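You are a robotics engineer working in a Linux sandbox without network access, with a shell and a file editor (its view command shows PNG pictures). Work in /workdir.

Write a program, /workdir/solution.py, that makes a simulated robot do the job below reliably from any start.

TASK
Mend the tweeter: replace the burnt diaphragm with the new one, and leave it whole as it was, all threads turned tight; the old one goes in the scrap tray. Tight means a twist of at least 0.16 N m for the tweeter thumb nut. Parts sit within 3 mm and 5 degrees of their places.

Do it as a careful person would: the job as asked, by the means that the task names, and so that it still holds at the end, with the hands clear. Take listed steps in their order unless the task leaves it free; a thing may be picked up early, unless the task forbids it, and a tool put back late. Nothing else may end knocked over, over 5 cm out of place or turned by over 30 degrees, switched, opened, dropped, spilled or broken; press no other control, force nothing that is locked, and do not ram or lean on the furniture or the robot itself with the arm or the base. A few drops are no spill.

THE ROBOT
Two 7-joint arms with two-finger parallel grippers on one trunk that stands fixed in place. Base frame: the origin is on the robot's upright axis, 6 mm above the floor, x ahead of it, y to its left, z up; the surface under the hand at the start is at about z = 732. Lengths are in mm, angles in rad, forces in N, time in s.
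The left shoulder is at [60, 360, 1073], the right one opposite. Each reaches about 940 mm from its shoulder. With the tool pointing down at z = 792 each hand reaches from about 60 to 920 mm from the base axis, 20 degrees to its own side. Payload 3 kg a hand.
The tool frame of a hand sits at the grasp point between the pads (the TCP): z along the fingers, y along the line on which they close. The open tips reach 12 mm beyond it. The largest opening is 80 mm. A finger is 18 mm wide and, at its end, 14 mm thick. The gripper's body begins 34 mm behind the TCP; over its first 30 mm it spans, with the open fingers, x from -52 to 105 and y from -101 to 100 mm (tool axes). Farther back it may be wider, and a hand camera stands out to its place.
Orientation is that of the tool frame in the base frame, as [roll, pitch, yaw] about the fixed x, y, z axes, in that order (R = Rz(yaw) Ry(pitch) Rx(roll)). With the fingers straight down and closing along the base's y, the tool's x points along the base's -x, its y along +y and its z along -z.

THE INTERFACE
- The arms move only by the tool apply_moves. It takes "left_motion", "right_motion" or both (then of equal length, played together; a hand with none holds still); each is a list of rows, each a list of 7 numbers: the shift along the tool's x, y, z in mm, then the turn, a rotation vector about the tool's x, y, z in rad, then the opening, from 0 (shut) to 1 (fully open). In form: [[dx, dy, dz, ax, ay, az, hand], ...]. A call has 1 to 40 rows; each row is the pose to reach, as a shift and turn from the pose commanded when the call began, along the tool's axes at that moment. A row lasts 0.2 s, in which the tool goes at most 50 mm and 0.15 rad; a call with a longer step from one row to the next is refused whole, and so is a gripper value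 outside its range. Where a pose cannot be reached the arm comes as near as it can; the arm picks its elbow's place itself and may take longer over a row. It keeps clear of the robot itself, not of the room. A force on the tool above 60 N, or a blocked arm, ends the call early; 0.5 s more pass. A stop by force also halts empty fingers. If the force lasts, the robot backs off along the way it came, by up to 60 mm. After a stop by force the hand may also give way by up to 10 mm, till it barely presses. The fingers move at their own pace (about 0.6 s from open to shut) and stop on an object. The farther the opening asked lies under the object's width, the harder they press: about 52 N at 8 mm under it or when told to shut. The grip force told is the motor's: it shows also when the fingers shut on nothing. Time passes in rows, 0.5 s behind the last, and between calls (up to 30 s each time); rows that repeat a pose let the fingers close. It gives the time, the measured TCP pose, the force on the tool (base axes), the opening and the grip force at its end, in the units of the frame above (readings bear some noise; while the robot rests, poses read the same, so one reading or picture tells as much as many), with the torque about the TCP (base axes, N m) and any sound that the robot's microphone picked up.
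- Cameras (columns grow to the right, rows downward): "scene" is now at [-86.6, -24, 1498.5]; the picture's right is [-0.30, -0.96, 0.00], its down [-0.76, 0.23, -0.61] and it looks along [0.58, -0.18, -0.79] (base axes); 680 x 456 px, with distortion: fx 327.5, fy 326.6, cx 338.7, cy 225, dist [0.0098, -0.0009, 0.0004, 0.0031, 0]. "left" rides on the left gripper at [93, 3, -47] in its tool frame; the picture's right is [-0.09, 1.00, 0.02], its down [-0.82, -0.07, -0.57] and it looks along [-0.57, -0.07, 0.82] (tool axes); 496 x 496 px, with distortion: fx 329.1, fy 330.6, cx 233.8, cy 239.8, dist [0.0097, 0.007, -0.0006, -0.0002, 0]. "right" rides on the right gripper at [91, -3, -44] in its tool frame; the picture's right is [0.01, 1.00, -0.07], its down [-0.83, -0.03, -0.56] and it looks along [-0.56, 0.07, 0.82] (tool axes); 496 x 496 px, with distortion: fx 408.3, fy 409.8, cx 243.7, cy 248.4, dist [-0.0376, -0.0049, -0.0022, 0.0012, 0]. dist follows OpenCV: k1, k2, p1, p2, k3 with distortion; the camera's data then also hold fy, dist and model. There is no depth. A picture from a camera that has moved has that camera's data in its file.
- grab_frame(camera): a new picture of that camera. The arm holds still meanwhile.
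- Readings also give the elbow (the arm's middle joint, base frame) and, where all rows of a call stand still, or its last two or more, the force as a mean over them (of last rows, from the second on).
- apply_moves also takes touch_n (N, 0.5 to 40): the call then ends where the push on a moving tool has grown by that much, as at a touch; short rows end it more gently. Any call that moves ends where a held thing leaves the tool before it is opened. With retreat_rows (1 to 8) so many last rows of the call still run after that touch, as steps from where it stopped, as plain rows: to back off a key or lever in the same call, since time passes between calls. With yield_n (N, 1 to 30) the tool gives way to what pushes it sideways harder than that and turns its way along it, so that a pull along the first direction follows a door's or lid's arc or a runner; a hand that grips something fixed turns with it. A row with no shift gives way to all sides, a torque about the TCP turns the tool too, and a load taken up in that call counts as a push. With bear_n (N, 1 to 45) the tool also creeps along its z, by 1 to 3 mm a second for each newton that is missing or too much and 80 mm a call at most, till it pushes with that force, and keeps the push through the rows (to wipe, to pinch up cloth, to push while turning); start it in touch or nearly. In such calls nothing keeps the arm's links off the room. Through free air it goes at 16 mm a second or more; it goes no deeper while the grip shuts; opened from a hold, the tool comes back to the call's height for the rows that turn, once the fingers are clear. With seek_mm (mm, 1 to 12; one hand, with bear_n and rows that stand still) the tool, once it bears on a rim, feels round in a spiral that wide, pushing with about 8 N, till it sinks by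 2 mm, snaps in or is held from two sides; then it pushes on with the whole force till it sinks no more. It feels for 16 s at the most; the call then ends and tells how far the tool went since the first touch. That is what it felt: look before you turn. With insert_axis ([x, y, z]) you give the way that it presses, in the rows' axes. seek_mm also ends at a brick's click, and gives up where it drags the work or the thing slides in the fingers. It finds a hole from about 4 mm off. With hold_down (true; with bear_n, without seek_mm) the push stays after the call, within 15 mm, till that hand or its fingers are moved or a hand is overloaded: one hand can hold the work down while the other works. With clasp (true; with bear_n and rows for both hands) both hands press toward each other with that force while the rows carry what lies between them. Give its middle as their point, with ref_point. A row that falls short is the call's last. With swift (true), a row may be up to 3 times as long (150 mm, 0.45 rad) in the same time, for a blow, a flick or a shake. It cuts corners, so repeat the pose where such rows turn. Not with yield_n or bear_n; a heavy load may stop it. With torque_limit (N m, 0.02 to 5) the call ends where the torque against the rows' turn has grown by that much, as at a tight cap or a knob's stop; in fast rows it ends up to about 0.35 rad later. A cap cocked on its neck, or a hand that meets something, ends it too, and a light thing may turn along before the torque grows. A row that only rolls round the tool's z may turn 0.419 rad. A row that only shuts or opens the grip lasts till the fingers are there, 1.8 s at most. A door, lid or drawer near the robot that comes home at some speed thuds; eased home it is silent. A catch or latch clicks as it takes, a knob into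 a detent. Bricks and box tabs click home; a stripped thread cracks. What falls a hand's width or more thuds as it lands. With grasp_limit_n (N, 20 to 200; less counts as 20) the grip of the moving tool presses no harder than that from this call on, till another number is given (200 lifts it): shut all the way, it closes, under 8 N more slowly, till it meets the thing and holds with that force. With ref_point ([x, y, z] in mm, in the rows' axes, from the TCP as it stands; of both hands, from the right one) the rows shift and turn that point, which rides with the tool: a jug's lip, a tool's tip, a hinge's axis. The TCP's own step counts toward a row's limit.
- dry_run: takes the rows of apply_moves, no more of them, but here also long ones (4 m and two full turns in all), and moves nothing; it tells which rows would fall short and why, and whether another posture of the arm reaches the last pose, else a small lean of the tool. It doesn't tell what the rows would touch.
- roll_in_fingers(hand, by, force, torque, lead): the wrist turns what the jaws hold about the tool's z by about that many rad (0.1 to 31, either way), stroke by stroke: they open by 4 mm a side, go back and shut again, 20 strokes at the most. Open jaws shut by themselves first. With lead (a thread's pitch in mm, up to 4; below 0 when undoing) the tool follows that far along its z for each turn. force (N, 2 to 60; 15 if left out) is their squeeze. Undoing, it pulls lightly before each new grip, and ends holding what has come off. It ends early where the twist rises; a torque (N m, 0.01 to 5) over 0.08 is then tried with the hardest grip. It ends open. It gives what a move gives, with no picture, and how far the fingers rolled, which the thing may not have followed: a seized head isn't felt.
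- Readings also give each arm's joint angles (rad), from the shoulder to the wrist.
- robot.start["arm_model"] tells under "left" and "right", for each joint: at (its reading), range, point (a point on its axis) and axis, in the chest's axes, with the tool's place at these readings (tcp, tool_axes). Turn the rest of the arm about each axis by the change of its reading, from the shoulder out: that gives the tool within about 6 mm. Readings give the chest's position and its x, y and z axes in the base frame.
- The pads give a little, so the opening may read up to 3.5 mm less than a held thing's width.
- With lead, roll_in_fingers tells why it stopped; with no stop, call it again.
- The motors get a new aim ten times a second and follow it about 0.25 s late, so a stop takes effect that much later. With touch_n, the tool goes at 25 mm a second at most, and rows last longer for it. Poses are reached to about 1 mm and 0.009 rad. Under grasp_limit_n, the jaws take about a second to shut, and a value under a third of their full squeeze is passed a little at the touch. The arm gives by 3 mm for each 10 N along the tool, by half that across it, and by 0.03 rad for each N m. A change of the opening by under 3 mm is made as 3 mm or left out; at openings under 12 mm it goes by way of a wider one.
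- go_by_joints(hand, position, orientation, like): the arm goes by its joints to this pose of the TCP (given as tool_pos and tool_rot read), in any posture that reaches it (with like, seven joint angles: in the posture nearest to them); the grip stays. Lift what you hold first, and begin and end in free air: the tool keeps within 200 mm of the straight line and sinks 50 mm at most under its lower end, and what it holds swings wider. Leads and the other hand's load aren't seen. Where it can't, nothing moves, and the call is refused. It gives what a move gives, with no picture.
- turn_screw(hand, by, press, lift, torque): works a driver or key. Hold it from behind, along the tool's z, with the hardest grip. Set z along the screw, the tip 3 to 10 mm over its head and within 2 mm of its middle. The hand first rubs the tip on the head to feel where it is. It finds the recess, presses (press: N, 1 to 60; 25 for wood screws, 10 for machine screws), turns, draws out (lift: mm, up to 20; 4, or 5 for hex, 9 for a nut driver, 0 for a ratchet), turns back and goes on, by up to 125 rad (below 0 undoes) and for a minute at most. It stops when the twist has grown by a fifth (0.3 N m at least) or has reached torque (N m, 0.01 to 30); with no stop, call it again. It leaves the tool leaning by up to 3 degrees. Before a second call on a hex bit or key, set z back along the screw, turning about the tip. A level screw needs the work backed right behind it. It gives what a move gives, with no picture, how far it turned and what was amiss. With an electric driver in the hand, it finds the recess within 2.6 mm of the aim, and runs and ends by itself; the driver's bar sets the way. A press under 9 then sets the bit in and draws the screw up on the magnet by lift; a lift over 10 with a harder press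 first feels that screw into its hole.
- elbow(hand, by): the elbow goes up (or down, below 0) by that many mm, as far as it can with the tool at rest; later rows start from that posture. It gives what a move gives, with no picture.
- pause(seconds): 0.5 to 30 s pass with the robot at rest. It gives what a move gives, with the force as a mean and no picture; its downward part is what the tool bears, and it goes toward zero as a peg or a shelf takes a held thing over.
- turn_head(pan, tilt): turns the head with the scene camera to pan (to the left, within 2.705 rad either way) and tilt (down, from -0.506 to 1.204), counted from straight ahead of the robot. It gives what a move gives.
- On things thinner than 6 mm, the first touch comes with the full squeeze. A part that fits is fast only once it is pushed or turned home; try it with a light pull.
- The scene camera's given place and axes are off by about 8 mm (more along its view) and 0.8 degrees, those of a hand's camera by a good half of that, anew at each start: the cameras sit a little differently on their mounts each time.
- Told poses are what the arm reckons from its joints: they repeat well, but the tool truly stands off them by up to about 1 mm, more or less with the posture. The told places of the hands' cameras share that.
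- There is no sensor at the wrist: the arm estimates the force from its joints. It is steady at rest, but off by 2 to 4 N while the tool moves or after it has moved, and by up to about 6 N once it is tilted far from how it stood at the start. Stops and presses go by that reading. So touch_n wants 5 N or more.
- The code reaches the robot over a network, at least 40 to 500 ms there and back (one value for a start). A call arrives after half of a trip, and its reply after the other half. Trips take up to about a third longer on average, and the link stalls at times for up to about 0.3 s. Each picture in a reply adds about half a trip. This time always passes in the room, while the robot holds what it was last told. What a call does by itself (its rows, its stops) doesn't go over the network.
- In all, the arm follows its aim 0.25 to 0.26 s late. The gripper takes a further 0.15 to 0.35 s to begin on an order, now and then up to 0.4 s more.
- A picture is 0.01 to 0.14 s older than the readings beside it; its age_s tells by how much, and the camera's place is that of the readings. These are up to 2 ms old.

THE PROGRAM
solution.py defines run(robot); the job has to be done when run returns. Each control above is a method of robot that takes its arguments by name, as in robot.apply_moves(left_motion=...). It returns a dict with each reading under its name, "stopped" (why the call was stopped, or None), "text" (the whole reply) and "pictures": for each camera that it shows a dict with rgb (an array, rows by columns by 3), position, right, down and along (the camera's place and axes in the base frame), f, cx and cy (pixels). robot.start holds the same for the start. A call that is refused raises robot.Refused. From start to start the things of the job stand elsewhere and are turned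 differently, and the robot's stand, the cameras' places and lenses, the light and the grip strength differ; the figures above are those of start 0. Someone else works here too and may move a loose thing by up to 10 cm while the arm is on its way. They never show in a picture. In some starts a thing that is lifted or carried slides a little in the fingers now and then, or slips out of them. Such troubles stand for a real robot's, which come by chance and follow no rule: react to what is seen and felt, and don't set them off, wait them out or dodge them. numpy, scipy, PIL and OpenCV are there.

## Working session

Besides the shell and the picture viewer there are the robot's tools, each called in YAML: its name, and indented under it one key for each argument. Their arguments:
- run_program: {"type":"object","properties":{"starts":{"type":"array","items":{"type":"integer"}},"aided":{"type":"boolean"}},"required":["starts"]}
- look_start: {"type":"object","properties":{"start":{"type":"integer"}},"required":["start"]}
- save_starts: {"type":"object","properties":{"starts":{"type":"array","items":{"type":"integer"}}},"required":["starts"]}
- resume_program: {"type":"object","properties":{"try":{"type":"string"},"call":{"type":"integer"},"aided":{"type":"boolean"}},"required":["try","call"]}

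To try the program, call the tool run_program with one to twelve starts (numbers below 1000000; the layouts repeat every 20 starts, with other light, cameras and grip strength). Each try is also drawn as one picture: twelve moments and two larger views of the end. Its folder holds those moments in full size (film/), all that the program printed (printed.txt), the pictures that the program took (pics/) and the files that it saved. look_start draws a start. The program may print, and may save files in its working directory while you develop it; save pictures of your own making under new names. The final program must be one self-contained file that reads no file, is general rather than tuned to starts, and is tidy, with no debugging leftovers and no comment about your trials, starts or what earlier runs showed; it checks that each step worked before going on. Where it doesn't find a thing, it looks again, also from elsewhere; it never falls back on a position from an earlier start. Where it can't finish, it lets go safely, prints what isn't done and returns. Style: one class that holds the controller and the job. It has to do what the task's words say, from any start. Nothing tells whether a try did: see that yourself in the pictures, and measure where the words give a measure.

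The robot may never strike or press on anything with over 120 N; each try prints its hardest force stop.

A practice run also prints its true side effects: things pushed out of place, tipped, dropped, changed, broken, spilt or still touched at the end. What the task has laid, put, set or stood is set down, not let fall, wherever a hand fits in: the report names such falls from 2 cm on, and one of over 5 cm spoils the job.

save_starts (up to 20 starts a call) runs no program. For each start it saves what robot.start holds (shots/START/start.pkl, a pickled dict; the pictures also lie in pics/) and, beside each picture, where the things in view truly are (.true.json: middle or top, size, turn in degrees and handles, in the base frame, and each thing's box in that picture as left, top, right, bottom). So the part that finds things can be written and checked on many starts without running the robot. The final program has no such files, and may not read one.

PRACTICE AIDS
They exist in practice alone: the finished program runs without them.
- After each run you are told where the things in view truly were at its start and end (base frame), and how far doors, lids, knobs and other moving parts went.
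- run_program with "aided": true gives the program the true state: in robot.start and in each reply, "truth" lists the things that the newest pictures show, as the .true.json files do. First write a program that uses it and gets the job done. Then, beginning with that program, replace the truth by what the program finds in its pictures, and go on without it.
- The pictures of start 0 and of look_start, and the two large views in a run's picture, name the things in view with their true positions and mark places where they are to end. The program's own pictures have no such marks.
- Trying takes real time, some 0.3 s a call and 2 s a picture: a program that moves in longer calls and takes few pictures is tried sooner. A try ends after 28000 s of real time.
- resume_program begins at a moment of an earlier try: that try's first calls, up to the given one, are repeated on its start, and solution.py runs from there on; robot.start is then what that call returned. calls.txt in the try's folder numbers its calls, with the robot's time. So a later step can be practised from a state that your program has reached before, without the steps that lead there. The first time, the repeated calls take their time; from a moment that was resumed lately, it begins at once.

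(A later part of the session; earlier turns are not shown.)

```bash
cd /workdir && sed -n 275,605p src/e_job.py
```

```text
        return self.fitted[name][2, 3] - self.seat(name)[2, 3]

    def calibrate(self, place):
        """Look at the tweeter from several sides, to learn its pose and scale, the bench and the camera's errors."""
        at, views, seen = pose(*place, self.bench + PLATE * self.scale), [], []
        for yaw, *stand in ((0, -70, 0, 230, 0, 0), (-0.3, -58, 0, 120, 0, -0.4), (0, 25, 45, 135, 0, 0),
                            (0.4, 13, -30, 135, 0, 0.25), (2.6, 0, 30, 125, 0, 0), (1.3, -45, -20, 100, 0, 0)):
            self.move(pose(*at[:3, 3], yaw) @ pose(*stand))
            views.append(self.snap())
            seen.append(whole_tweeter(views[-1], at, 0.2 if seen else np.pi / 2))
            if not seen[-1]:
                return False
            at = seen[-1][0]
        marks = np.vstack([spokes(4) * 50, [[0, 0, 42]]])
        prior = np.array([*at[:3, 3], heading(at), seen[0][1], *np.zeros(7)])
        spread = np.array([20, 20, 20, 0.2, 0.2, 4, 4, 4, 0.008, 0.008, 0.008, 0.01])

        def misses(values):
            points = carried(pose(*values[:4]), marks * values[4])
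            pixels = np.array([project(corrected(view, values[5:]), points) for view in views])
            return np.concatenate([(pixels - goals).ravel(), (values - prior) / spread])

        numbers = prior
        for _ in range(2):
            better = [corrected(view, numbers[5:]) for view in views]
            if numbers is not prior:
                seen = [whole_tweeter(view, pose(*numbers[:4]), 0) for view in better]
            if not all(seen):
                return False
            goals = [project(view, carried(at, marks * scale)) for view, (at, scale) in zip(better, seen)]
            numbers = least_squares(misses, numbers, x_scale=spread).x
        if misses(numbers).std() > 1.5:
            return False
        self.magnet = self.home = pose(*numbers[:4])
        self.scale, self.lens, self.bench = numbers[4], numbers[5:], numbers[2] - PLATE * numbers[4]
        self.fitted = {name: self.seat(name) for name in ("magnet", "old diaphragm", "cover", *NUTS)}
        return True

    def see_tweeter(self, view, guess, least=0.4, nut=None):
        """Measure the magnet and the parts on it.  A gripped nut is its pivot, and that nut's height is searched for.

        Gives the magnet's pose, the parts' poses on it and the shares of their edges that show;
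        or None where less than the least share does.
        """
        parts, pivot = dict(self.fitted), self.seat(nut) if nut else pose()
        about = dict(placed(parts, inv(pivot)))
        if nut:
            at, _ = search(view, about, guess @ pivot, self.scale, 0, 1.0)
            at, _ = search(view, about, at, self.scale, 4.5, 0.1)
            rises = np.arange(max(self.rise_of(nut) - 4, -1), self.rise_of(nut) + 4, 0.4)
            merits = likeness(view, [(nut, at)], self.scale, lattice([0], [0], rises), self.in_the_way(nut))
            parts[nut] = self.seat(nut, rises[merits.argmax()])
        else:
            at, _ = search(view, about, guess, self.scale, 30)
            at, _ = search(view, about, at, self.scale, 1.5, min(0.3 + apart(at, self.magnet) / 10, np.pi))
        slack = {"magnet": [0, 0, 0], "cover": [0.3, 0.3, 0], "diaphragm": [1, 1, 0], "nut": [0.1, 0.1, 1]}
        spread = np.concatenate([[1, 1, 1, 0.03, 0.005, 0.005] if nut else [2, 2, 0, 0.03, 0, 0],
                                 *(slack[kind_of(name)] for name in parts)])

        def adjusted(numbers):
            return ({name: parts[name] @ pose(*shift) for name, shift in zip(parts, numbers[6:].reshape(-1, 3))},
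                    at @ pose(*numbers[:6]) @ inv(pivot))

        numbers, shares = fit([view], lambda n: (placed(*adjusted(n)), self.scale), spread)
        shares = dict(zip(parts, shares))
        if shares["magnet"] + shares.get("cover", shares["magnet"]) < 2 * least:
            return None
        parts, at = adjusted(numbers)
        return SimpleNamespace(pose=pose(*at[:2, 3], guess[2, 3], heading(at)), parts=parts, shares=shares)

    def in_the_way(self, name):
        return [(other, at) for other, at in self.things(name) if other != "tray"]

    def see_loose(self, view, name, guess):
        """The pose of a loose thing that lies as the guess does and near it, or None."""
        if name == "tray":
            return tray_in(view, self.bench)
        level, others = pose(*guess[:3, 3]), self.in_the_way(name)
        parts = {name: inv(level) @ guess}
        level, _ = search(view, parts, level, self.scale, 27, np.pi / 2 if name == "cover" else 0)
        numbers, shares = fit([view], lambda n: (placed(parts, level @ pose(*n)), self.scale),
                              [2, 2, 0, 0.05 * (name == "cover")], others)
        scene = placed(parts, level @ pose(*numbers))
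        if shares[0] < (0.72 if name in NUTS else 0.6) or painted_share(view, scene + others, 0, self.scale)[0] < 0.25:
            return None
        return scene[0][1]

    def see_held(self, view):
        """Follow the held part where it has slid down between the pads or, less likely, has shifted and swung."""
        def refined(at, spread, doubt):
            numbers, shares = fit([view], lambda n: (placed(parts, at @ pose(*n)), held.scale),
                                  [*spread, 0.03 * (held.name == "cover"), 0])
            return shares[0] - doubt, inv(self.hand) @ at @ pose(*numbers) @ parts[held.name]

        held, pads = self.held, self.hand @ pose(roll=np.pi / 2)
        parts, drops = {held.name: pose(roll=-np.pi / 2) @ held.pose}, lattice([0], [0], np.arange(-15, 4, 0.5))
        sunk = pose(*drops[likeness(view, placed(parts, pads), held.scale, drops).argmax()]) @ pads
        for reach, swing in ((12, 0.5), (4.5, 0.12)):
            pads, _ = search(view, parts, pads, held.scale, reach, swing)
        share, now = max(refined(sunk, [0.7, 2, 0.5, 0.03], 0), refined(pads, [2, 2, 0.5, 0.05], 0.1),
                         key=lambda trial: trial[0])
        change = inv(held.pose) @ now
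        if share > 0.55 and (norm(change[:3, 3]) > 0.8 or tilt(change) > 0.03 or abs(heading(change)) > 0.015):
            held.pose = now

    def without_lookalikes(self, view, name):
        """The view without the other things that have this one's colour."""
        kinds = (kind_of(name), "tray") if name in NUTS else (kind_of(name),)
        return masked(view, [1.1 * corners - 0.1 * corners.mean(axis=0) for other, at in self.things(name)
                             if kind_of(other) in kinds for corners in bodies(other, at, self.scale)])

    def likely_places(self, views, name):
        """Where the views show a thing's colour (the magnet's edges), as (view, place), the likeliest first."""
        bulk, found = BULKS[kind_of(name)], []
        for view in views:
            edges = ramp(norm(view.grain, axis=-1), 0.05, 0.3)
            paint = {**view.paints, "tweeter": view.paints["cover"], "magnet": edges}[kind_of(name)]
            chart = from_above(view, paint * view.clear, self.bench + bulk.middle * self.scale)
            found += [(merit, view, place) for merit, place in blobs(chart, bulk.radius * self.scale, self.mat)]
        return [(view, place) for _, view, place in sorted(found, key=lambda entry: -entry[0])]

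    def spot(self, name, view, guess):
        """Note where a loose thing or the magnet is, if the view shows it near the guess."""
        if name == "magnet":
            seen = self.see_tweeter(view, guess, 0.55)
            if seen:
                if apart(seen.pose, self.magnet) > 20:      # not the hand's doing, so that is its place now
                    self.home = seen.pose
                self.magnet, self.seen = seen.pose, seen
                self.fitted.update({nut: self.seat(nut, seen.parts[nut][2, 3] - EAR * self.scale)
                                    for nut in NUTS if seen.shares.get(nut, 0) > 0.5})
            return bool(seen)
        at = self.see_loose(view, name, guess)
        twins = [there for other, there in self.things(name) if kind_of(other) == kind_of(name)]
        if at is None or any(apart(at, there) < 12 for there in twins):
            return False
        self.loose[name] = at
        return True

    def spot_anywhere(self, name, views):
        level = pose(z=self.magnet[2, 3], yaw=heading(self.magnet)) if name == "magnet" else pose(z=self.bench)
        return any(self.spot(name, view, pose(*place) @ level) for view, place in self.likely_places(views, name))

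    def inspect(self, name, place):
        """Look round a place from three sides for a part that may lie in any way, and note its pose."""
        inland = CELL * ndimage.distance_transform_edt(self.mat) > 45
        over, views = pose(*best_cell(1000 * inland - away_from(place))), []
        self.rise()
        self.opening = 80.0
        for turn in (-1.2, 0.0, 1.2):
            self.move(self.aloft(over @ pose(yaw=easy_yaw(over) + turn)) @ pose(x=-15, z=45))
            views.append(self.look())
        others, steps = self.in_the_way(name), np.arange(-9, 10, 3.0)
        plain = [self.without_lookalikes(view, name) for view in views]
        regions = [middle + lattice(steps, steps, steps - 4)
                   for middle in lumps(plain, name, [*place, self.bench], self.scale, others, self.mat)]
        if name in NUTS and "tray" in self.loose and apart(self.loose["tray"], pose(*place)) < 60:
            steps = np.arange(-45, 46, 3.0)     # there a nut does not show by its colour
            regions.append(carried(self.loose["tray"], lattice(steps, steps, TRAY_FLOOR + np.array([9, 13, 17]))))
        trials = (locate(views, name, region, self.scale, others) for region in regions)
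        at = next((at for at in trials if at is not None), None)
        if at is None:
            return False
        if kind_of(name) == "diaphragm":
            top, bright = shiny_side(views, at, self.scale)
            if bright and name == "old diaphragm":
                return False
            if top != bright if name == "new diaphragm" else at[2, 2] < 0:
                at = at @ pose(z=2 * BULKS["diaphragm"].middle * self.scale, pitch=np.pi)
        if name in NUTS and "cover" in self.fitted and tilt(at) < 0.2 and apart(at, self.magnet @ self.seat(name)) < 4:
            self.fitted[name] = self.seat(name, (inv(self.magnet @ self.seat(name)) @ at)[2, 3])
            raise Setback(f"the {name} is on its stud")
        self.loose[name] = pose(z=max(self.bench - np.vstack(bodies(name, at, self.scale))[:, 2].min(), 0)) @ at
        return True

    def lose(self, name):
        if name in self.loose:
            self.lost[name] = self.loose.pop(name)[:2, 3]

    def hunt(self, name):
        """Search for a thing: where it was lost, if that is known, and then all over the mat, from two sides."""
        self.loose.pop(name, None)
        if name in self.lost and self.inspect(name, self.lost.pop(name)):
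            return
        for sideways in (False, True):
            views = [self.without_lookalikes(self.look(), name) for _ in self.sweep(sideways)]
            if name in ("magnet", "tray"):
                if self.spot_anywhere(name, views):
                    return
                continue
            places = []
            for _, place in self.likely_places(views, name):
                if len(places) < 3 and all(norm(place - other) > 50 for other in places):
                    places.append(place)
            if name in NUTS and "tray" in self.loose:
                places.insert(1, self.loose["tray"][:2, 3])
            if any(self.inspect(name, place) for place in places):
                return
        raise Setback(f"the {name} is nowhere to be seen")

    def hover(self, name, aim):
        """Bring the hand over the pose aim(), which follows from where a thing is, and measure that thing afresh.

        Tells whether it shows from there; a part that was just inspected from three sides need not.
        """
        name = "magnet" if name in self.fitted else name
        found = name == "magnet" or name in self.loose
        for _ in range(4):
            hunted = not found
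            if hunted:
                self.hunt(name)
            self.travel(aim())
            found = self.spot(name, self.look(), self.loose.get(name, self.magnet))
            if found and apart(aim(), self.hand) < 10 or hunted and name not in ("magnet", "tray"):
                return found
        raise Setback(f"the {name} could not be measured")

    def check_unmoved(self, name):
        """A last look from close by, before the hand goes in."""
        if name in self.fitted:
            seen = self.see_tweeter(self.look(), self.magnet)
            before, now = self.magnet, seen.pose if seen else None
        else:
            before, now = self.loose[name], self.see_loose(self.look(), name, self.loose[name])
        if now is None or apart(before, now) > 3.5:
            self.lose(name)
            raise Setback(f"the {name} is no longer where it was")

    # ------------------------------------------------------------------------ taking and putting
    def width(self, name):
        return 2 * SHAPES[kind_of(name)][-1].radius * self.scale

    def grasp_height(self, name):
        return SHAPES[kind_of(name)][-1].high * self.scale + GRASPS[kind_of(name)].over

    def seat_grasp(self, name, turn=0.0):
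        """The hand's pose for a part on the tweeter, with the fingers clear of neck, studs and nuts."""
        at = self.magnet @ self.fitted.get(name, self.seat(name)) @ pose(z=self.grasp_height(name))
        across = np.pi / 2 if name == "cover" and not NUTS.keys() & self.fitted.keys() else 0
        usual = easy_yaw(self.home, heading(self.home) + across, np.pi)
        return pose(*at[:3, 3], usual + wrapped(heading(self.magnet) + across - usual, np.pi) + turn)

    def loose_grasp(self, name):
        """The hand's pose for a loose part, however it lies: across its topmost drum, as nearly along it as can be.

        If there is room, the cover's ears point along the fingers' line, where the camera sees both.
        """
        at, top, most = self.loose[name], SHAPES[kind_of(name)][-1], GRASPS[kind_of(name)]
        middle, opening = max((top.low + top.high) / 2, top.high - 8) * self.scale, self.width(name) + 14
        floor = np.vstack(bodies(name, at, self.scale))[:, 2].min()
        first = np.arctan2(at[2, 1], at[2, 0]) if tilt(at) > 0.1 else 0.0
        hands, costs = [], []
        for spin, lean in product(first + np.arange(24) * np.pi / 12, np.arange(-18, 30) * np.pi / 24):
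            hand = at @ pose(z=middle, yaw=spin, pitch=lean) @ pose(z=9 if lean else self.grasp_height(name) - middle)
            if tilt(hand) < most.tilt and abs(lean) < most.lean and in_reach(hand):
                short = max(floor + 1.5 - lowest(hand, fingertips(opening)), self.bench + 3 - lowest(hand, PALM), 0)
                repeats = sum(apart(hand, miss) < 12 and abs(heading(inv(miss) @ hand)) < 0.4 for miss in self.misses)
                hands.append(pose(z=short) @ hand)
                costs.append((2 + 3 * abs(lean - 0.3) if lean else 0) + short ** 2 / 2 + 6 * repeats
                             + 0.02 * wrist_strain(hand) + 0.1 * abs(np.cos(spin)) * (name == "cover"))
        if not hands:
            self.lose(name)
            raise Setback(f"the {name} lies so that the fingers cannot take it")
        return self.roomiest(hands, costs, opening, name)

    def reach(self, name, slack=14, turn=0.0):
        """Bring the open fingers round a part, on the tweeter or wherever it lies."""
        def grasp():
            return self.seat_grasp(name, turn) if name in self.fitted else self.loose_grasp(name)

        self.let_go()
        in_sight = self.hover(name, grasp)
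        if name in self.fitted and self.seen.shares[name] < 0.4:
            del self.fitted[name]
            self.lost[name] = self.magnet[:2, 3]
            raise Setback(f"the {name} is not in its place")
        goal, self.opening = grasp(), self.width(name) + slack
        self.sink(goal @ pose(z=35), 0)
        if name in self.loose:
            self.misses.append(goal)
        if in_sight:
            self.check_unmoved(name)
        if self.move(goal, 3, via=[goal @ pose(z=30)], touch_n=TOUCH):
            if self.hand[2, 3] > goal[2, 3] + 3:
                self.lose(name)
                raise Setback(f"the fingers met something on the way down to the {name}")
            self.move(pose(z=1) @ self.hand, 3)

    def close_on(self, name):
        """Shut the fingers on the part between them; where they catch on its seat, once more a little higher."""
        opening = self.opening
        self.grip(0, grasp_limit_n=GRASPS[kind_of(name)].force)
        if self.gap > self.width(name) + 3:
            self.play([pose(), pose(z=2), pose(z=2), pose(z=2)], [opening, opening, 0, 0])
        if abs(self.gap - self.width(name)) > 4:
            self.lose(name)
            raise Setback(f"the fingers did not get hold of the {name}")
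        self.misses = []

    def lift(self, name, at):
        """Take up the gripped part, whose pose is at, after noting how it sits in the fingers."""
        within = inv(self.hand) @ at
        within[1, 3] = 0
        view = self.look()
        shifts = np.arange(-4, 4.1, 0.4)[:, None] * [0, 0, 1]
        merits = likeness(view, [(name, self.hand @ within)], self.scale, shifts @ self.hand[:3, :3].T)
        within = pose(*shifts[merits.argmax()]) @ within
        numbers, _ = fit([view], lambda n: ([(name, self.hand @ pose(*n[:4]) @ within)], self.scale + n[4]),
                         [0, 1, 2, 0.03 * (name == "cover"), 0.02])
        self.held = SimpleNamespace(name=name, gap=self.gap, scale=self.scale + numbers[4],
                                    pose=pose(*numbers[:4]) @ within)
        self.loose.pop(name, None)
        self.fitted.pop(name, None)
        self.move(pose(z=GRASPS[kind_of(name)].entry * self.scale + 3) @ self.hand, 2.5)
        self.rise()

    def take(self, name):
        """Get a part upright into the fingers.  One that has fallen over is first stood up on the mat."""
        for _ in range(5):
            if name in NUTS and name in self.fitted:
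                self.unscrew(name)
            elif not self.held:
                self.reach(name)
                self.close_on(name)
                self.lift(name, self.magnet @ self.seen.parts[name] if name in self.fitted else self.loose[name])
            if tilt(self.held.pose) < 0.1:
                return
            self.park()
        raise Setback(f"the {name} cannot be stood up")

    def carrying_to(self, place, yaw):
```

```bash
cd /workdir && cat src/b_shapes.py src/d_map.py
```

```text
# ---------------------------------------------------------------------------- the parts
# Their sizes are in hundredths of the magnet's width; the scale is measured.
PLATE = 32.4        # the magnet's top plate over the bench
STUD_OUT = 41.0     # a stud from the magnet's axis
STUD_TOP = 18.0     # a stud's tip over the plate
EAR = 5.1           # thickness of the cover's ears


def drum(radius, low, high, edges, bore=0.0, x=0.0, painted=True):
    """An upright cylinder.  Its clear edges: t(op), b(ottom), s(ides), h(ole)."""
    return SimpleNamespace(radius=radius, low=low, high=high, edges=edges, bore=bore, x=x, painted=painted)


SHAPES = {
    "magnet": [drum(50.0, -PLATE, 0.0, "t", painted=False), drum(28.0, 0.0, 2.2, "tbh", 25.2, painted=False),
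               *(drum(2.7, 0.0, STUD_TOP, "st", x=x, painted=False) for x in (STUD_OUT, -STUD_OUT))],
    "cover": [drum(35.6, 0.0, 4.8, "tb"), *(drum(8.6, 0.0, EAR, "tbh", 3.2, x) for x in (STUD_OUT, -STUD_OUT)),
              drum(31.2, 4.8, 19.7, "ts"), drum(16.2, 19.7, 41.8, "th", 11.3, painted=False)],
    "nut": [drum(6.4, 0.0, 17.5, "bsh", 2.85), drum(9.8, 17.5, 27.3, "tbsh", 2.85)],
    "diaphragm": [drum(24.7, 0.0, 10.6, "tbsh", 17.3)],
}

# A part is held by its topmost drum: the grasp point over that drum's top (mm), the squeeze (N),
# how far the fingers may lean from the upright and from the part's axis, and how far over its
# seat the part first meets the tweeter and may come to rest.
GRASPS = {"cover": SimpleNamespace(over=-7.0, force=45, tilt=0.85, lean=1.6, entry=STUD_TOP, rest=3.0),
          "nut": SimpleNamespace(over=1.0, force=40, tilt=0.42, lean=3.9, entry=STUD_TOP - EAR, rest=9.0),
          "diaphragm": SimpleNamespace(over=6.0, force=25, tilt=0.42, lean=3.9, entry=2.2, rest=1.6)}
# The bulk of a thing: the height of its middle over its foot, and its radius.
BULKS = {kind: SimpleNamespace(middle=middle, radius=radius) for kind, middle, radius in (
    ("tweeter", 55, 32), ("magnet", 25, 50), ("cover", 16, 32), ("nut", 15, 11), ("diaphragm", 5.3, 25),
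    ("tray", 10, 45))}
TRAY_FLOOR, TRAY_RIM, TRAY_HALF = 4.0, 22.0, 58.0       # the scrap tray, roughly, in mm
NUTS = {"first nut": STUD_OUT, "second nut": -STUD_OUT}


def kind_of(name):
    return name.split()[-1]


# ---------------------------------------------------------------------------- the bench from above
CELL = 4.0
CELLS = np.stack(np.meshgrid(np.arange(200, 1000, CELL), np.arange(-680, 320, CELL), indexing="ij"), axis=-1)


def from_above(view, image, z):
    """An image of the view as a map over CELLS, taking all that it shows to lie at height z."""
    return sample(image, project(view, np.dstack([CELLS, np.full(CELLS.shape[:2], z)])))


def mean_under(chart, stencil):
    """For each cell the mean of a map under a stencil that is centred there."""
    return cv2.filter2D(np.float32(chart), -1, np.float32(stencil / stencil.sum()), borderType=cv2.BORDER_CONSTANT)


def ring_mean(chart, inner, outer):
    """For each cell the mean over the cells from inner to outer mm away."""
    steps = np.arange(-int(outer / CELL), int(outer / CELL) + 1) * CELL
    away = np.hypot(*np.meshgrid(steps, steps))
    return mean_under(chart, (away >= inner) & (away <= outer))


def away_from(place):
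    return norm(CELLS - place[:2], axis=-1)


def square_out(at):
    """For each cell half the side of the square round this pose on which it lies."""
    return np.abs((CELLS - at[:2, 3]) @ at[:2, :2]).max(axis=-1)


def best_cell(merit):
    return CELLS.reshape(-1, 2)[merit.argmax()]


def headroom(points, heights, span):
    """How far, up to 8 mm, the lowest of each row of points is over a map of heights, within a span of cells."""
    cells = np.moveaxis((points[..., :2] - CELLS[0, 0]) / CELL, -1, 0)
    below = ndimage.map_coordinates(ndimage.maximum_filter(heights, span), cells, order=0, mode="nearest")
    return np.where(below > 8, points[..., 2] - below, 8).min(axis=-1, initial=8)


def largest_patch(cells):
    patches, _ = ndimage.label(ndimage.binary_opening(cells, iterations=2))
    return patches == 1 + np.bincount(patches.ravel(), minlength=2)[1:].argmax()


def bare_mat(views, bench):
    """The cells in which any of the views shows the work mat: the largest patch of the commonest green."""
    shown = np.array([from_above(view, view.clear, bench) > 0.99 for view in views])
    logs = np.array([cv2.GaussianBlur(from_above(view, view.logs, bench), (0, 0), 0.8) for view in views])
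    hues = logs[..., ::2] - logs[..., 1:2]
    green = np.clip(np.minimum(-hues[..., 0], 0.1 - hues[..., 1]), 0, 0.3) * np.exp(logs[..., 1]) * shown
    middle = away_from(best_cell(ring_mean(green.max(axis=0), 0, 200))) < 200
    alike = norm(hues - np.median(hues[shown & middle], axis=0), axis=-1) < 0.08
    bright = logs[..., 1] > np.median(logs[shown & middle][:, 1]) - 0.8
    return largest_patch((alike & bright & shown).any(axis=0))


def blobs(chart, radius, mat):
    """Patches of a map that are about so large and stand alone, as (merit, place); mat round them counts."""
    merit = ring_mean(chart, 0, radius) - ring_mean(chart, radius + 15, radius + 35)
    merit *= 0.2 + ring_mean(mat, radius + 20, radius + 50)
    found = []
    while merit.max() > 0.05 and len(found) < 3:
        found.append((merit.max(), best_cell(merit)))
        merit *= away_from(found[-1][1]) > 2 * radius
    return found


def lumps(views, name, around, scale, others, mat):
    """The middles of the lumps of space, near a point of the bench, that have a part's colour from several sides."""
    near, levels = away_from(around) < 130, np.arange(2, 110, CELL)
    points = np.array([(*cell, around[2] + z) for cell in CELLS[near] for z in levels])
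    votes = np.zeros(len(points))
    for view in views:
        pixels = project(view, points)
        painted = sample(cv2.GaussianBlur(view.paints[kind_of(name)], (0, 0), 2), pixels) > 0.25
        seen = (sample(view.clear, pixels) > 0.99) & unhidden(points, view.camera[:3, 3], others, scale)
        votes += seen * np.where(painted, 1, -1)
    solid, chart, radius = np.maximum(votes - 1, 0), np.zeros(near.shape), BULKS[kind_of(name)].radius * scale
    chart[near] = solid.reshape(-1, len(levels)).sum(axis=1)
    return [np.average(points, axis=0, weights=solid * (norm(points[:, :2] - place, axis=1) < radius + 12))
            for _, place in blobs(chart, radius, mat)]


def tray_in(view, bench):
    """The pose of the square yellow tray if the view shows enough of it, else None."""
    yellow = np.where(ndimage.binary_fill_holes(view.paints["tray"] > 0.2), view.clear, -0.5 * view.clear)
    votes = np.minimum(from_above(view, yellow, bench + TRAY_FLOOR), from_above(view, yellow, bench + TRAY_RIM))
    trials = []
    for yaw in np.arange(0, np.pi / 2, 0.07):
        out = square_out(pose(*CELLS[30, 30], 0, yaw))[:61, :61] - TRAY_HALF
        merit = mean_under(votes, ramp(-out, -3, 9)) - 2 * mean_under(votes > 0.5, (out > 8) & (out < 24))
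        trials.append((merit.max(), pose(*best_cell(merit), bench, yaw)))
    merit, at = max(trials, key=lambda trial: trial[0])
    return at if merit > 0.3 else None
```

```bash
cd /workdir && cat src/c_vision.py; cat dev/mk.sh
```

```text
# ---------------------------------------------------------------------------- poses
def pose(x=0.0, y=0.0, z=0.0, yaw=0.0, pitch=0.0, roll=0.0):
    out = np.eye(4)
    out[:3, :3] = Rotation.from_euler("xyz", [roll, pitch, yaw]).as_matrix()
    out[:3, 3] = x, y, z
    return out


def carried(by, points):
    """The points of a frame, seen from outside of it."""
    return np.asarray(points, float) @ by[:3, :3].T + by[:3, 3]


def heading(of):
    return np.arctan2(of[1, 0], of[0, 0])


def tilt(of):
    return np.arccos(np.clip(of[2, 2], -1, 1))


def apart(one, other):
    """The level distance between two poses."""
    return norm(one[:2, 3] - other[:2, 3])


def wrapped(angle, period=2 * np.pi):
    return (angle + period / 2) % period - period / 2


def lattice(xs, ys, zs):
    return np.stack(np.meshgrid(xs, ys, zs, indexing="ij"), axis=-1).reshape(-1, 3)


def spokes(count, first=0.0):
    angles = first + np.arange(count) * 2 * np.pi / count
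    return np.stack([np.cos(angles), np.sin(angles), 0 * angles], axis=1)


# ---------------------------------------------------------------------------- pictures
def ramp(values, low, high):
    return np.clip((values - low) / (high - low), 0, 1)


def make_view(picture, zoom=1.0):
    """A picture with its camera, its maps of colour and its maps of edges."""
    u, _, vt = np.linalg.svd(np.array([picture["right"], picture["down"], picture["along"]], float).T)
    camera = pose(*picture["position"])
    camera[:3, :3] = u @ vt
    rgb = cv2.resize(np.asarray(picture["rgb"], np.float32), None, fx=zoom, fy=zoom, interpolation=cv2.INTER_AREA)
    logs = np.log(cv2.GaussianBlur(rgb, (0, 0), 0.8) + 6)
    red, blue = logs[..., 0] - logs[..., 1], logs[..., 2] - logs[..., 1]
    yellow = ramp(-blue, 0.35, 0.6) * ramp(red, -0.2, -0.08) * ramp(-red, -0.65, -0.45)
    paints = {"cover": ramp(blue - red, 0.2, 0.4) * ramp(blue, 0.04, 0.14), "nut": yellow, "tray": yellow,
              "diaphragm": ramp(red, 0.25, 0.5) * ramp(blue + red, 0.0, 0.25)}
    tone = cv2.GaussianBlur(16 * np.sqrt(rgb + 4), (0, 0), 0.7)
    dy, dx = np.gradient(tone, axis=(0, 1))
    tensor = np.stack([dx * dx - dy * dy, 2 * dx * dy, dx * dx + dy * dy], axis=-1).sum(axis=2)
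    return SimpleNamespace(
        camera=camera, logs=logs, paints=paints, tone=tone,
        grain=cv2.GaussianBlur(tensor[..., :2] / (tensor[..., 2:] + 25), (0, 0), 1.5),
        focal=zoom * np.array([picture["f"], picture.get("fy", picture["f"])]),
        centre=zoom * np.array([picture["cx"] + 0.5, picture["cy"] + 0.5]) - 0.5,
        dist=np.array(picture.get("dist", np.zeros(5)), float),
        clear=np.pad(np.ones((rgb.shape[0] - 6, rgb.shape[1] - 6), np.float32), 3))


def corrected(view, errors):
    """The view with the errors of its camera's pose (six numbers) and focal length (a share) put right."""
    return SimpleNamespace(**{**vars(view), "camera": view.camera @ pose(*errors[:6]),
                              "focal": view.focal * (1 + errors[6])})


def project(view, points):
    local = (np.asarray(points, float) - view.camera[:3, 3]) @ view.camera[:3, :3]
    depth = np.maximum(local[..., 2], 1.0)
    x, y = local[..., 0] / depth, local[..., 1] / depth
    r2 = np.minimum(x * x + y * y, 2.5)
    k1, k2, p1, p2, k3 = view.dist
    radial = 1 + r2 * (k1 + r2 * (k2 + r2 * k3)) + 2 * np.clip(p1 * y + p2 * x, -0.1, 0.1)
    return np.stack([x * radial + p2 * r2, y * radial + p1 * r2], axis=-1) * view.focal + view.centre


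def sample(image, pixels):
    """The image at these pixels, zero outside of it."""
    flat = np.clip(pixels.reshape(-1, 2), -9, 9999).astype(np.float32)
    table = np.pad(flat, ((0, 1024 - len(flat) % 1024), (0, 0))).reshape(-1, 1024, 2)
    values = cv2.remap(image, table, None, cv2.INTER_LINEAR)
    return values.reshape(-1, *image.shape[2:])[:len(flat)].reshape(*pixels.shape[:-1], *image.shape[2:])


def masked(view, blocks):
    """The view without the pixels that these convex bodies (lists of corners) cover."""
    clear = view.clear.copy()
    for corners in blocks:
        hull = cv2.convexHull(project(view, corners).astype(np.int32))
        cv2.fillConvexPoly(clear, hull, 0)
        cv2.polylines(clear, [hull], True, 0, 7)
    return SimpleNamespace(**{**vars(view), "clear": clear})


def finger_bodies(hand, gap):
    return [carried(hand, [(x, side * (gap / 2 + y), z) for z, *ys in levels for y in ys for x in (-10, 10)])
            for side in (-1, 1) for levels in (((-10, 0, 15), (10, 0, 18)), ((10, 0, 18), (28, 4, 30)))]


def bodies(name, at, scale):
    """A thing as convex bodies."""
    if name == "tray":
        return [carried(at, lattice([-TRAY_HALF, TRAY_HALF], [-TRAY_HALF, TRAY_HALF], [0, TRAY_RIM]))]
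    return [carried(at, np.vstack([spokes(16) * part.radius + [part.x, 0, z] for z in (part.low, part.high)]) * scale)
            for part in SHAPES[kind_of(name)]]


# ---------------------------------------------------------------------------- fitting shapes
# A scene is a list of (name of a shape, its pose); "others" is one whose shapes only stand in the way.
NO_SHIFT = np.zeros((1, 3))


def unhidden(points, eye, scene, scale):
    """Which of the points no drum of the scene hides from the eye."""
    seen = np.ones(len(points), bool)
    for name, at in scene:
        back = inv(at)
        start = carried(back, points) / scale
        way = carried(back, eye) / scale - start
        way /= norm(way, axis=1, keepdims=True)
        level = way[:, 0] ** 2 + way[:, 1] ** 2 + 1e-12
        for part in SHAPES[kind_of(name)]:
            off = start[:, :2] - [part.x, 0]
            middle = -(off * way[:, :2]).sum(axis=1) / level
            half = np.sqrt(np.maximum(middle ** 2 - ((off ** 2).sum(axis=1) - part.radius ** 2) / level, 0))
            ends = (np.array([[part.low], [part.high]]) - start[:, 2]) / (way[:, 2] + 1e-12)
            enter = np.maximum(np.maximum(middle - half, ends.min(axis=0)), 0)
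            seen &= np.minimum(middle + half, ends.max(axis=0)) - enter < 0.7
    return seen


def outline(view, scene, index, scale):
    """Points on the visible edges of one shape (in its own frame), and the edges' normals in the picture."""
    name, at = scene[index]
    eye = carried(inv(at), view.camera[:3, 3]) / scale
    points, tangents = [], []
    for part in SHAPES[kind_of(name)]:
        for mark, radius, z in (("t", part.radius, part.high), ("b", part.radius, part.low),
                                ("h", part.bore, part.high), ("h", part.bore, part.low)):
            if mark in part.edges:
                rays = spokes(int(10 + 2 * radius), -heading(at))
                points.append(rays * radius + [part.x, 0, z])
                tangents.append(np.cross([0, 0, 1], rays))
        away = np.hypot(eye[0] - part.x, eye[1])
        if "s" in part.edges and away > 1.3 * part.radius:
            heights = np.arange(part.low + 1, part.high - 0.5, 1.3)[:, None] * [0, 0, 1]
            for side in (-1, 1):
                angle = np.arctan2(eye[1], eye[0] - part.x) + side * np.arccos(part.radius / away)
                points.append(heights + [part.x + part.radius * np.cos(angle), part.radius * np.sin(angle), 0])
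                tangents.append(0 * heights + [0, 0, 1])
    points, tangents = np.vstack(points), np.vstack(tangents)
    world = carried(at, points * scale)
    along = project(view, carried(at, (points + 0.1 * tangents) * scale)) - project(view, world)
    normals = along[:, ::-1] * [1, -1] / (norm(along, axis=1, keepdims=True) + 1e-9)
    seen = unhidden(world, view.camera[:3, 3], scene, scale)
    return points[seen], normals[seen]


def nearest_edges(view, pixels, normals, reach):
    """For each pixel the distance along its normal to the likeliest edge, and how sure that edge is."""
    steps = np.arange(-reach - 1, reach + 1.01, 0.5)
    line = pixels[:, None] + steps[:, None] * normals[:, None]
    aside = (normals[:, ::-1] * [1, -1])[:, None]
    tones = sum(sample(view.tone, line + shift * aside) for shift in (-1, 0, 1)) / 3
    slope = norm(tones[:, 2:] - tones[:, :-2], axis=2)
    before, here, after = slope[:, :-2], slope[:, 1:-1], slope[:, 2:]
    merit = np.sqrt(here) * (here >= before) * (here > after) * np.exp(-0.7 * (steps[2:-2] / reach) ** 2)
    best = np.arange(len(pixels)), merit.argmax(axis=1)
    a, b, c = before[best], here[best], after[best]
    distance = steps[2:-2][best[1]] + 0.25 * np.clip((c - a) / np.maximum(2 * b - a - c, 1e-6), -1, 1)
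    return distance, ramp(b, 2.5, 9.0) * (merit[best] > 0)


def fit(views, build, spread, others=()):
    """Adjust the numbers of build(numbers) -> (scene, scale), from zero on, till its edges lie on the views'.

    spread tells how large each number may be.  Gives the numbers and, for each shape, the share
    of its edges that was found.
    """
    numbers = np.zeros(len(spread))
    steps = np.diag(spread)[np.flatnonzero(spread)]

    def misses(values):
        scene, scale = build(values)
        return np.concatenate([((project(view, carried(scene[index][1], points * scale)) - goals) * normals).sum(axis=1)
                               for view, index, points, normals, goals in lines])

    for reach in (7, 4, 3, 2):
        scene, scale = build(numbers)
        lines, marks = [], []
        for view, index in product(views, range(len(scene))):
            points, normals = outline(view, [*scene, *others], index, scale)
            pixels = project(view, carried(scene[index][1], points * scale))
            distance, sure = nearest_edges(view, pixels, normals, reach)
            lines.append((view, index, points, normals, pixels + distance[:, None] * normals))
            marks.append([sure, sample(view.clear, pixels) > 0.99, np.full(len(points), index)])
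        sure, shown, owner = np.hstack(marks)
        miss = misses(numbers)
        slopes = np.array([(misses(numbers + 1e-3 * step) - miss) / 1e-3 for step in steps])
        for _ in range(4):
            weighted = slopes * sure * shown / (1 + (miss / (0.3 * reach)) ** 2) / 2
            numbers -= steps.T @ np.linalg.solve(weighted @ slopes.T + np.eye(len(steps)),
                                                 weighted @ miss + steps @ numbers / (steps ** 2).sum(axis=1))
            miss = misses(numbers)
    owned = shown * (owner == np.arange(len(scene))[:, None])
    return numbers, owned @ ((sure > 0.05) & (np.abs(miss) < 1.4)) / np.maximum(owned.sum(axis=1), 20 * len(views))


def skin(view, scene, index, scale):
    """The visible painted points of one shape, in the base frame."""
    name, at = scene[index]
    rings = [np.empty((0, 3))]
    for part in SHAPES[kind_of(name)]:
        if part.painted:
            rays = spokes(int(8 + part.radius), -heading(at))
            rings += [rays * (part.radius - 2.5) + [part.x, 0, z] for z in (part.low, part.high)]
            rings.append(rays * part.radius + [part.x, 0, (part.low + part.high) / 2])
    world = carried(at, np.vstack(rings) * scale)
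    return world[unhidden(world, view.camera[:3, 3], scene, scale)]


def painted_share(view, scene, index, scale, shifts=NO_SHIFT):
    """The share of one shape that shows its own colour, for each shift of it."""
    pixels = project(view, skin(view, scene, index, scale) + shifts[:, None])
    if not pixels.size:
        return np.zeros(len(shifts))
    paint, clear = sample(view.paints[kind_of(scene[index][0])], pixels), sample(view.clear, pixels)
    return (paint * clear).sum(axis=1) / np.maximum(clear.sum(axis=1), 0.4 * clear.shape[1])


def likeness(view, scene, scale, shifts=NO_SHIFT, others=()):
    """How well edges and colours agree with the view, for each shift of the scene."""
    edges, colours = [], []
    for index, (_, at) in enumerate(scene):
        points, normals = outline(view, [*scene, *others], index, scale)
        pixels = project(view, carried(at, points * scale) + shifts[:, None])
        doubled = np.stack([normals[:, 0] ** 2 - normals[:, 1] ** 2, 2 * normals.prod(axis=1)], axis=1)
        edges.append((sample(view.grain, pixels) * doubled).sum(axis=2) * sample(view.clear, pixels))
        colours.append(painted_share(view, [*scene, *others], index, scale, shifts))
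    edges = np.hstack(edges)
    return edges.sum(axis=1) / max(edges.shape[1], 50) + 0.4 * np.mean(colours, axis=0)


def placed(parts, at):
    return [(name, at @ within) for name, within in parts.items()]


def search(view, parts, guess, scale, reach, swing=0.0):
    """The likeliest pose of a group of shapes within reach and swing of the guess, and its likeness."""
    steps = np.arange(-reach, reach + 0.1, 1.5)
    grid = lattice(steps, steps, [0.0]) @ guess[:3, :3].T
    shifted = pose(*grid[likeness(view, placed(parts, guess), scale, grid).argmax()]) @ guess
    turns = np.linspace(-swing, swing, 2 * int(swing / 0.04) + 1)
    merits = [likeness(view, placed(parts, shifted @ pose(yaw=turn)), scale)[0] - 0.003 * abs(turn) for turn in turns]
    return shifted @ pose(yaw=turns[np.argmax(merits)]), max(merits)


def locate(views, name, middles, scale, others):
    """The pose of a part that lies in any way with its middle near one of these points, or None."""
    foot = pose(z=-BULKS[kind_of(name)].middle * scale)

    def merit(at, shifts=NO_SHIFT):
        return sum(likeness(view, [(name, at @ foot)], scale, shifts, others) for view in views)

    def refined(at):
        if name == "cover":
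            at = max((at @ pose(yaw=spin) for spin in np.arange(0, np.pi, 0.08)), key=merit)
        numbers, shares = fit(views, lambda n: ([(name, at @ pose(*n) @ foot)], scale),
                              [3, 3, 3, 0.1 * (name == "cover"), 0.15, 0.15], others)
        return merit(at @ pose(*numbers))[0], shares[0], at @ pose(*numbers)

    trials, centre = [], middles.mean(axis=0)
    for roll in np.linspace(0, np.pi, 13):
        for yaw in np.linspace(0, 2 * np.pi, int(22 * np.sin(roll)) + 1, endpoint=False):
            merits = merit(pose(*centre, yaw, 0, roll), middles - centre)
            trials.append((merits.max(), 0, pose(*middles[merits.argmax()], yaw, 0, roll)))
    for kept in (12, 8, 3, 1):
        trials = [refined(at) for _, _, at in sorted(trials, key=lambda trial: -trial[0])[:kept]]
    _, share, at = trials[0]
    paint = np.median([painted_share(view, [(name, at @ foot), *others], 0, scale) for view in views])
    return at @ foot if share > 0.6 and paint > 0.3 else None


def shiny_side(views, at, scale):
    """Of a diaphragm's face that the views show best: whether it is the top of this pose, and whether it is bright."""
    middle = at @ pose(z=BULKS["diaphragm"].middle * scale)
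    eyes = [carried(inv(middle), view.camera[:3, 3]) for view in views]
    view, eye = max(zip(views, eyes), key=lambda pair: abs(pair[1][2]) / norm(pair[1]))
    face = middle @ pose(z=np.sign(eye[2]) * BULKS["diaphragm"].middle * scale)
    dome, rim = (np.median(sample(view.logs, project(view, carried(face, spokes(24) * radius * scale))), axis=0)
                 for radius in (7, 21))
    return eye[2] > 0, dome[1] > rim[0] - 0.6


def whole_tweeter(view, guess, swing):
    """The whole tweeter's pose and scale as they seem in an uncalibrated view, or None."""
    def parts(scale, rises=(0, 0)):
        nuts = {nut: pose(x * scale, 0, EAR * scale + rise) for (nut, x), rise in zip(NUTS.items(), rises)}
        return {"magnet": pose(), "cover": pose(), **nuts}

    def refined(at, scale):
        at, _ = search(view, parts(scale), at, scale, 1.5, swing)
        numbers, shares = fit([view], lambda n: (placed(parts(scale + n[4], n[5:]), at @ pose(*n[:4])), scale + n[4]),
                              [3, 3, 0, 0.1, 0.05, 1, 1])
        return shares.mean(), at @ pose(*numbers[:4]), scale + numbers[4]

    scales = np.geomspace(0.84, 1.58, 25)
    places, merits = zip(*(search(view, {"magnet": pose(), "cover": pose()}, guess, scale, 27) for scale in scales))
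    peaks = np.flatnonzero(merits == ndimage.maximum_filter1d(merits, 5))
    share, at, scale = max((refined(places[peak], scales[peak]) for peak in peaks), key=lambda trial: trial[0])
    return (at, scale) if share > 0.6 else None
#!/bin/sh
cd /workdir; cat src/[a-e]_*.py > solution.py; [ "$1" = final ] || cat dev/z_dev.py $1 >> solution.py; python -m py_compile solution.py; wc -l solution.py
```

```bash
cd /workdir && rm -rf src_v4 && cp -r src src_v4 && dev/mk.sh && python dev/lint.py | grep -v "unused local"; cat dev/z_dev.py
```

```text
1439 solution.py
unused globals {'run'}
unknown self. set() unused methods {'__init__', 'run'}
long []


# ======== development harness
import pickle as _pk, time as _time, traceback as _tb, functools as _ft
np.set_printoptions(precision=2, suppress=True, linewidth=250)
LIMIT=4200; _log=open('log.txt','w'); _t0=_time.time()
def L(*a): print(*a,file=_log,flush=True)
def P(m): return 'None' if m is None else '(%.1f %.1f %.1f y%.1f t%.1f)'%(*m[:3,3],np.degrees(heading(m)),np.degrees(tilt(m)))
_SH={'horn tweeter magnet':'mag','throat cover':'cov','tweeter thumb nut':'nut','new diaphragm':'new','burnt diaphragm':'old','scrap tray':'tray'}
class Spy:
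    def __init__(s,r): s.r=r; s.start=r.start; s.Refused=r.Refused; s.n=0; s.truth={}; s.shown={}; s.last=r.start; s.job=None; s.tr(r.start)
    def tr(s,d):
        t=d.get('truth')
        if t is None: return
        if isinstance(t,dict): t=t['things']
        T={}
        for x in t: T.setdefault(x['name'],[]).append(x)
        s.truth.update(T); out=[]
        for k,l in T.items():
            if k in _SH:
                txt=_SH[k]+' '.join('[%d %d %d y%d t%d]'%(*(x.get('centre') or x['top'])[:2],x['foot_top_z'][0],x['yaw'],x.get('tilt',0)) for x in l)
                if s.shown.get(k)!=txt: s.shown[k]=txt; out.append(txt)
        if out: L('        TRUE',*out)
    def go_by_joints(s,**kw): return s.apply_moves(_f='go_by_joints',**kw)
    def apply_moves(s,_f='apply_moves',**kw):
        if _time.time()-_t0>LIMIT: raise RuntimeError('dev time limit')
        s.n+=1; d=getattr(s.r,_f)(**kw); s.last=d
        if _f!='apply_moves': kw={'J':1}
        ex=[l for l in d['text'].split('\n') if not l.startswith(('time_s','left_','right_','chest','head pan','right joints','left joints'))]
        h=pose(*d['right_tool_pos'],*d['right_tool_rot'][::-1])@DOWN
        L('    #%d t%.0f'%(s.n,d['time_s']),len(kw.get('right_motion',[])),{k:v for k,v in kw.items() if 'motion' not in k} or '',P(h),'F',d['right_contact_force'],'Mz',d['right_moment'][2],'g',d['right_finger_gap'],d['right_gripper_force'],'ey%d j%.1f/%.1f'%(d['right_elbow'][1],d['right_joint angles'][0],d['right_joint angles'][6]),(d['stopped'] or '')[:130].replace('(right hand): the force on the tool changed by as much as was asked; the commanded pose now lies on the row','TOUCH'),ex or '')
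        s.tr(d); return d
    def grab_frame(s,camera):
        s.n+=1; d=s.r.grab_frame(camera=camera); s.tr(d); L('    #%d pic'%s.n,camera)
        st={k:v for k,v in vars(s.job).items() if k!='robot'}
        _pk.dump({'pic':d['pictures'][camera],'truth':s.truth,'state':st,'read':{k:v for k,v in s.last.items() if k!='pictures'}},open('x_%03d.pkl'%s.n,'wb'))
        return d
    def __getattr__(s,k):
        def f(**kw): s.n+=1; L('    #%d'%s.n,k,kw); return getattr(s.r,k)(**kw)
        return f
def _show(r):
    if isinstance(r,np.ndarray): return P(r) if r.shape==(4,4) else str(r)
    if isinstance(r,SimpleNamespace): return 'view' if hasattr(r,'logs') else _show(vars(r))
    if isinstance(r,dict): return '{'+' '.join(f'{k[:6]}:{_show(v)}' for k,v in r.items() if not(k=='magnet' and isinstance(v,np.ndarray)))+'}'
    if isinstance(r,(tuple,list)): return '['+' '.join(map(_show,r))+']'
    if isinstance(r,(float,np.floating)): return '%.3f'%r
    return 'fn' if callable(r) else str(r)
def _wrap(name,before=False,after=None):
    f=getattr(TweeterRepair,name,None)
    if f is None: return
    def g(self,*a,**k):
        if before: L('==',name,_show(a),'real %.0f'%(_time.time()-_t0))
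        r=f(self,*a,**k)
        if not before: L('  >',name,_show([x for x in a if isinstance(x,(str,int,float,np.integer))]),'->',_show(r),after(self,*a) if after else '')
        return r
    setattr(TweeterRepair,name,g)
for _n in 'survey take_off scrap put_on screw_on finish take unscrew hunt set_down park reach'.split(): _wrap(_n,True)
for _n in 'see_loose feel_down twist_firmly sits_well'.split(): _wrap(_n)
_wrap('inspect',after=lambda s,n,p:(p,P(s.loose.get(n))))
_st=TweeterRepair.see_tweeter
def _see(self,*a,**k):
    r=_st(self,*a,**k)
    L('  > tw',*([P(r.pose)]+['%s(%.1f %.1f %.1f)%.2f'%(n[:3],*r.parts[n][:3,3]-self.seat(n)[:3,3],r.shares[n]) if n!='magnet' else '%.2f'%r.shares[n] for n in r.parts if r.shares[n]>0] if r else ['NONE'])); return r
TweeterRepair.see_tweeter=_see
_wrap('calibrate',after=lambda s,*a:(P(s.magnet),'%.4f %.1f'%(s.scale,s.bench),str(s.lens*[1,1,1,1e3,1e3,1e3,100])))
_wrap('watch_nut',after=lambda s,n:'RISE %.2f'%s.rise_of(n))
_wrap('see_held',after=lambda s,*a:_show(s.held)); _wrap('lift',after=lambda s,*a:_show(s.held))
_si=Setback.__init__
_sb=[]
def _sinit(self,*a):
    _sb.append(a)
    if len(_sb)>14 or sum("nowhere" in x[0] for x in _sb)>1: raise RuntimeError('dev: too many setbacks')
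    L('!! SETBACK',*a); Exception.__init__(self,*a)
Setback.__init__=_sinit
def run(robot):
    spy=Spy(robot); job=spy.job=TweeterRepair(spy)
    try: job.run()
    except Exception: L(_tb.format_exc()); print(_tb.format_exc()[-200:])
    L('END real %.0f cpu %.0f'%(_time.time()-_t0,_time.process_time()))
```

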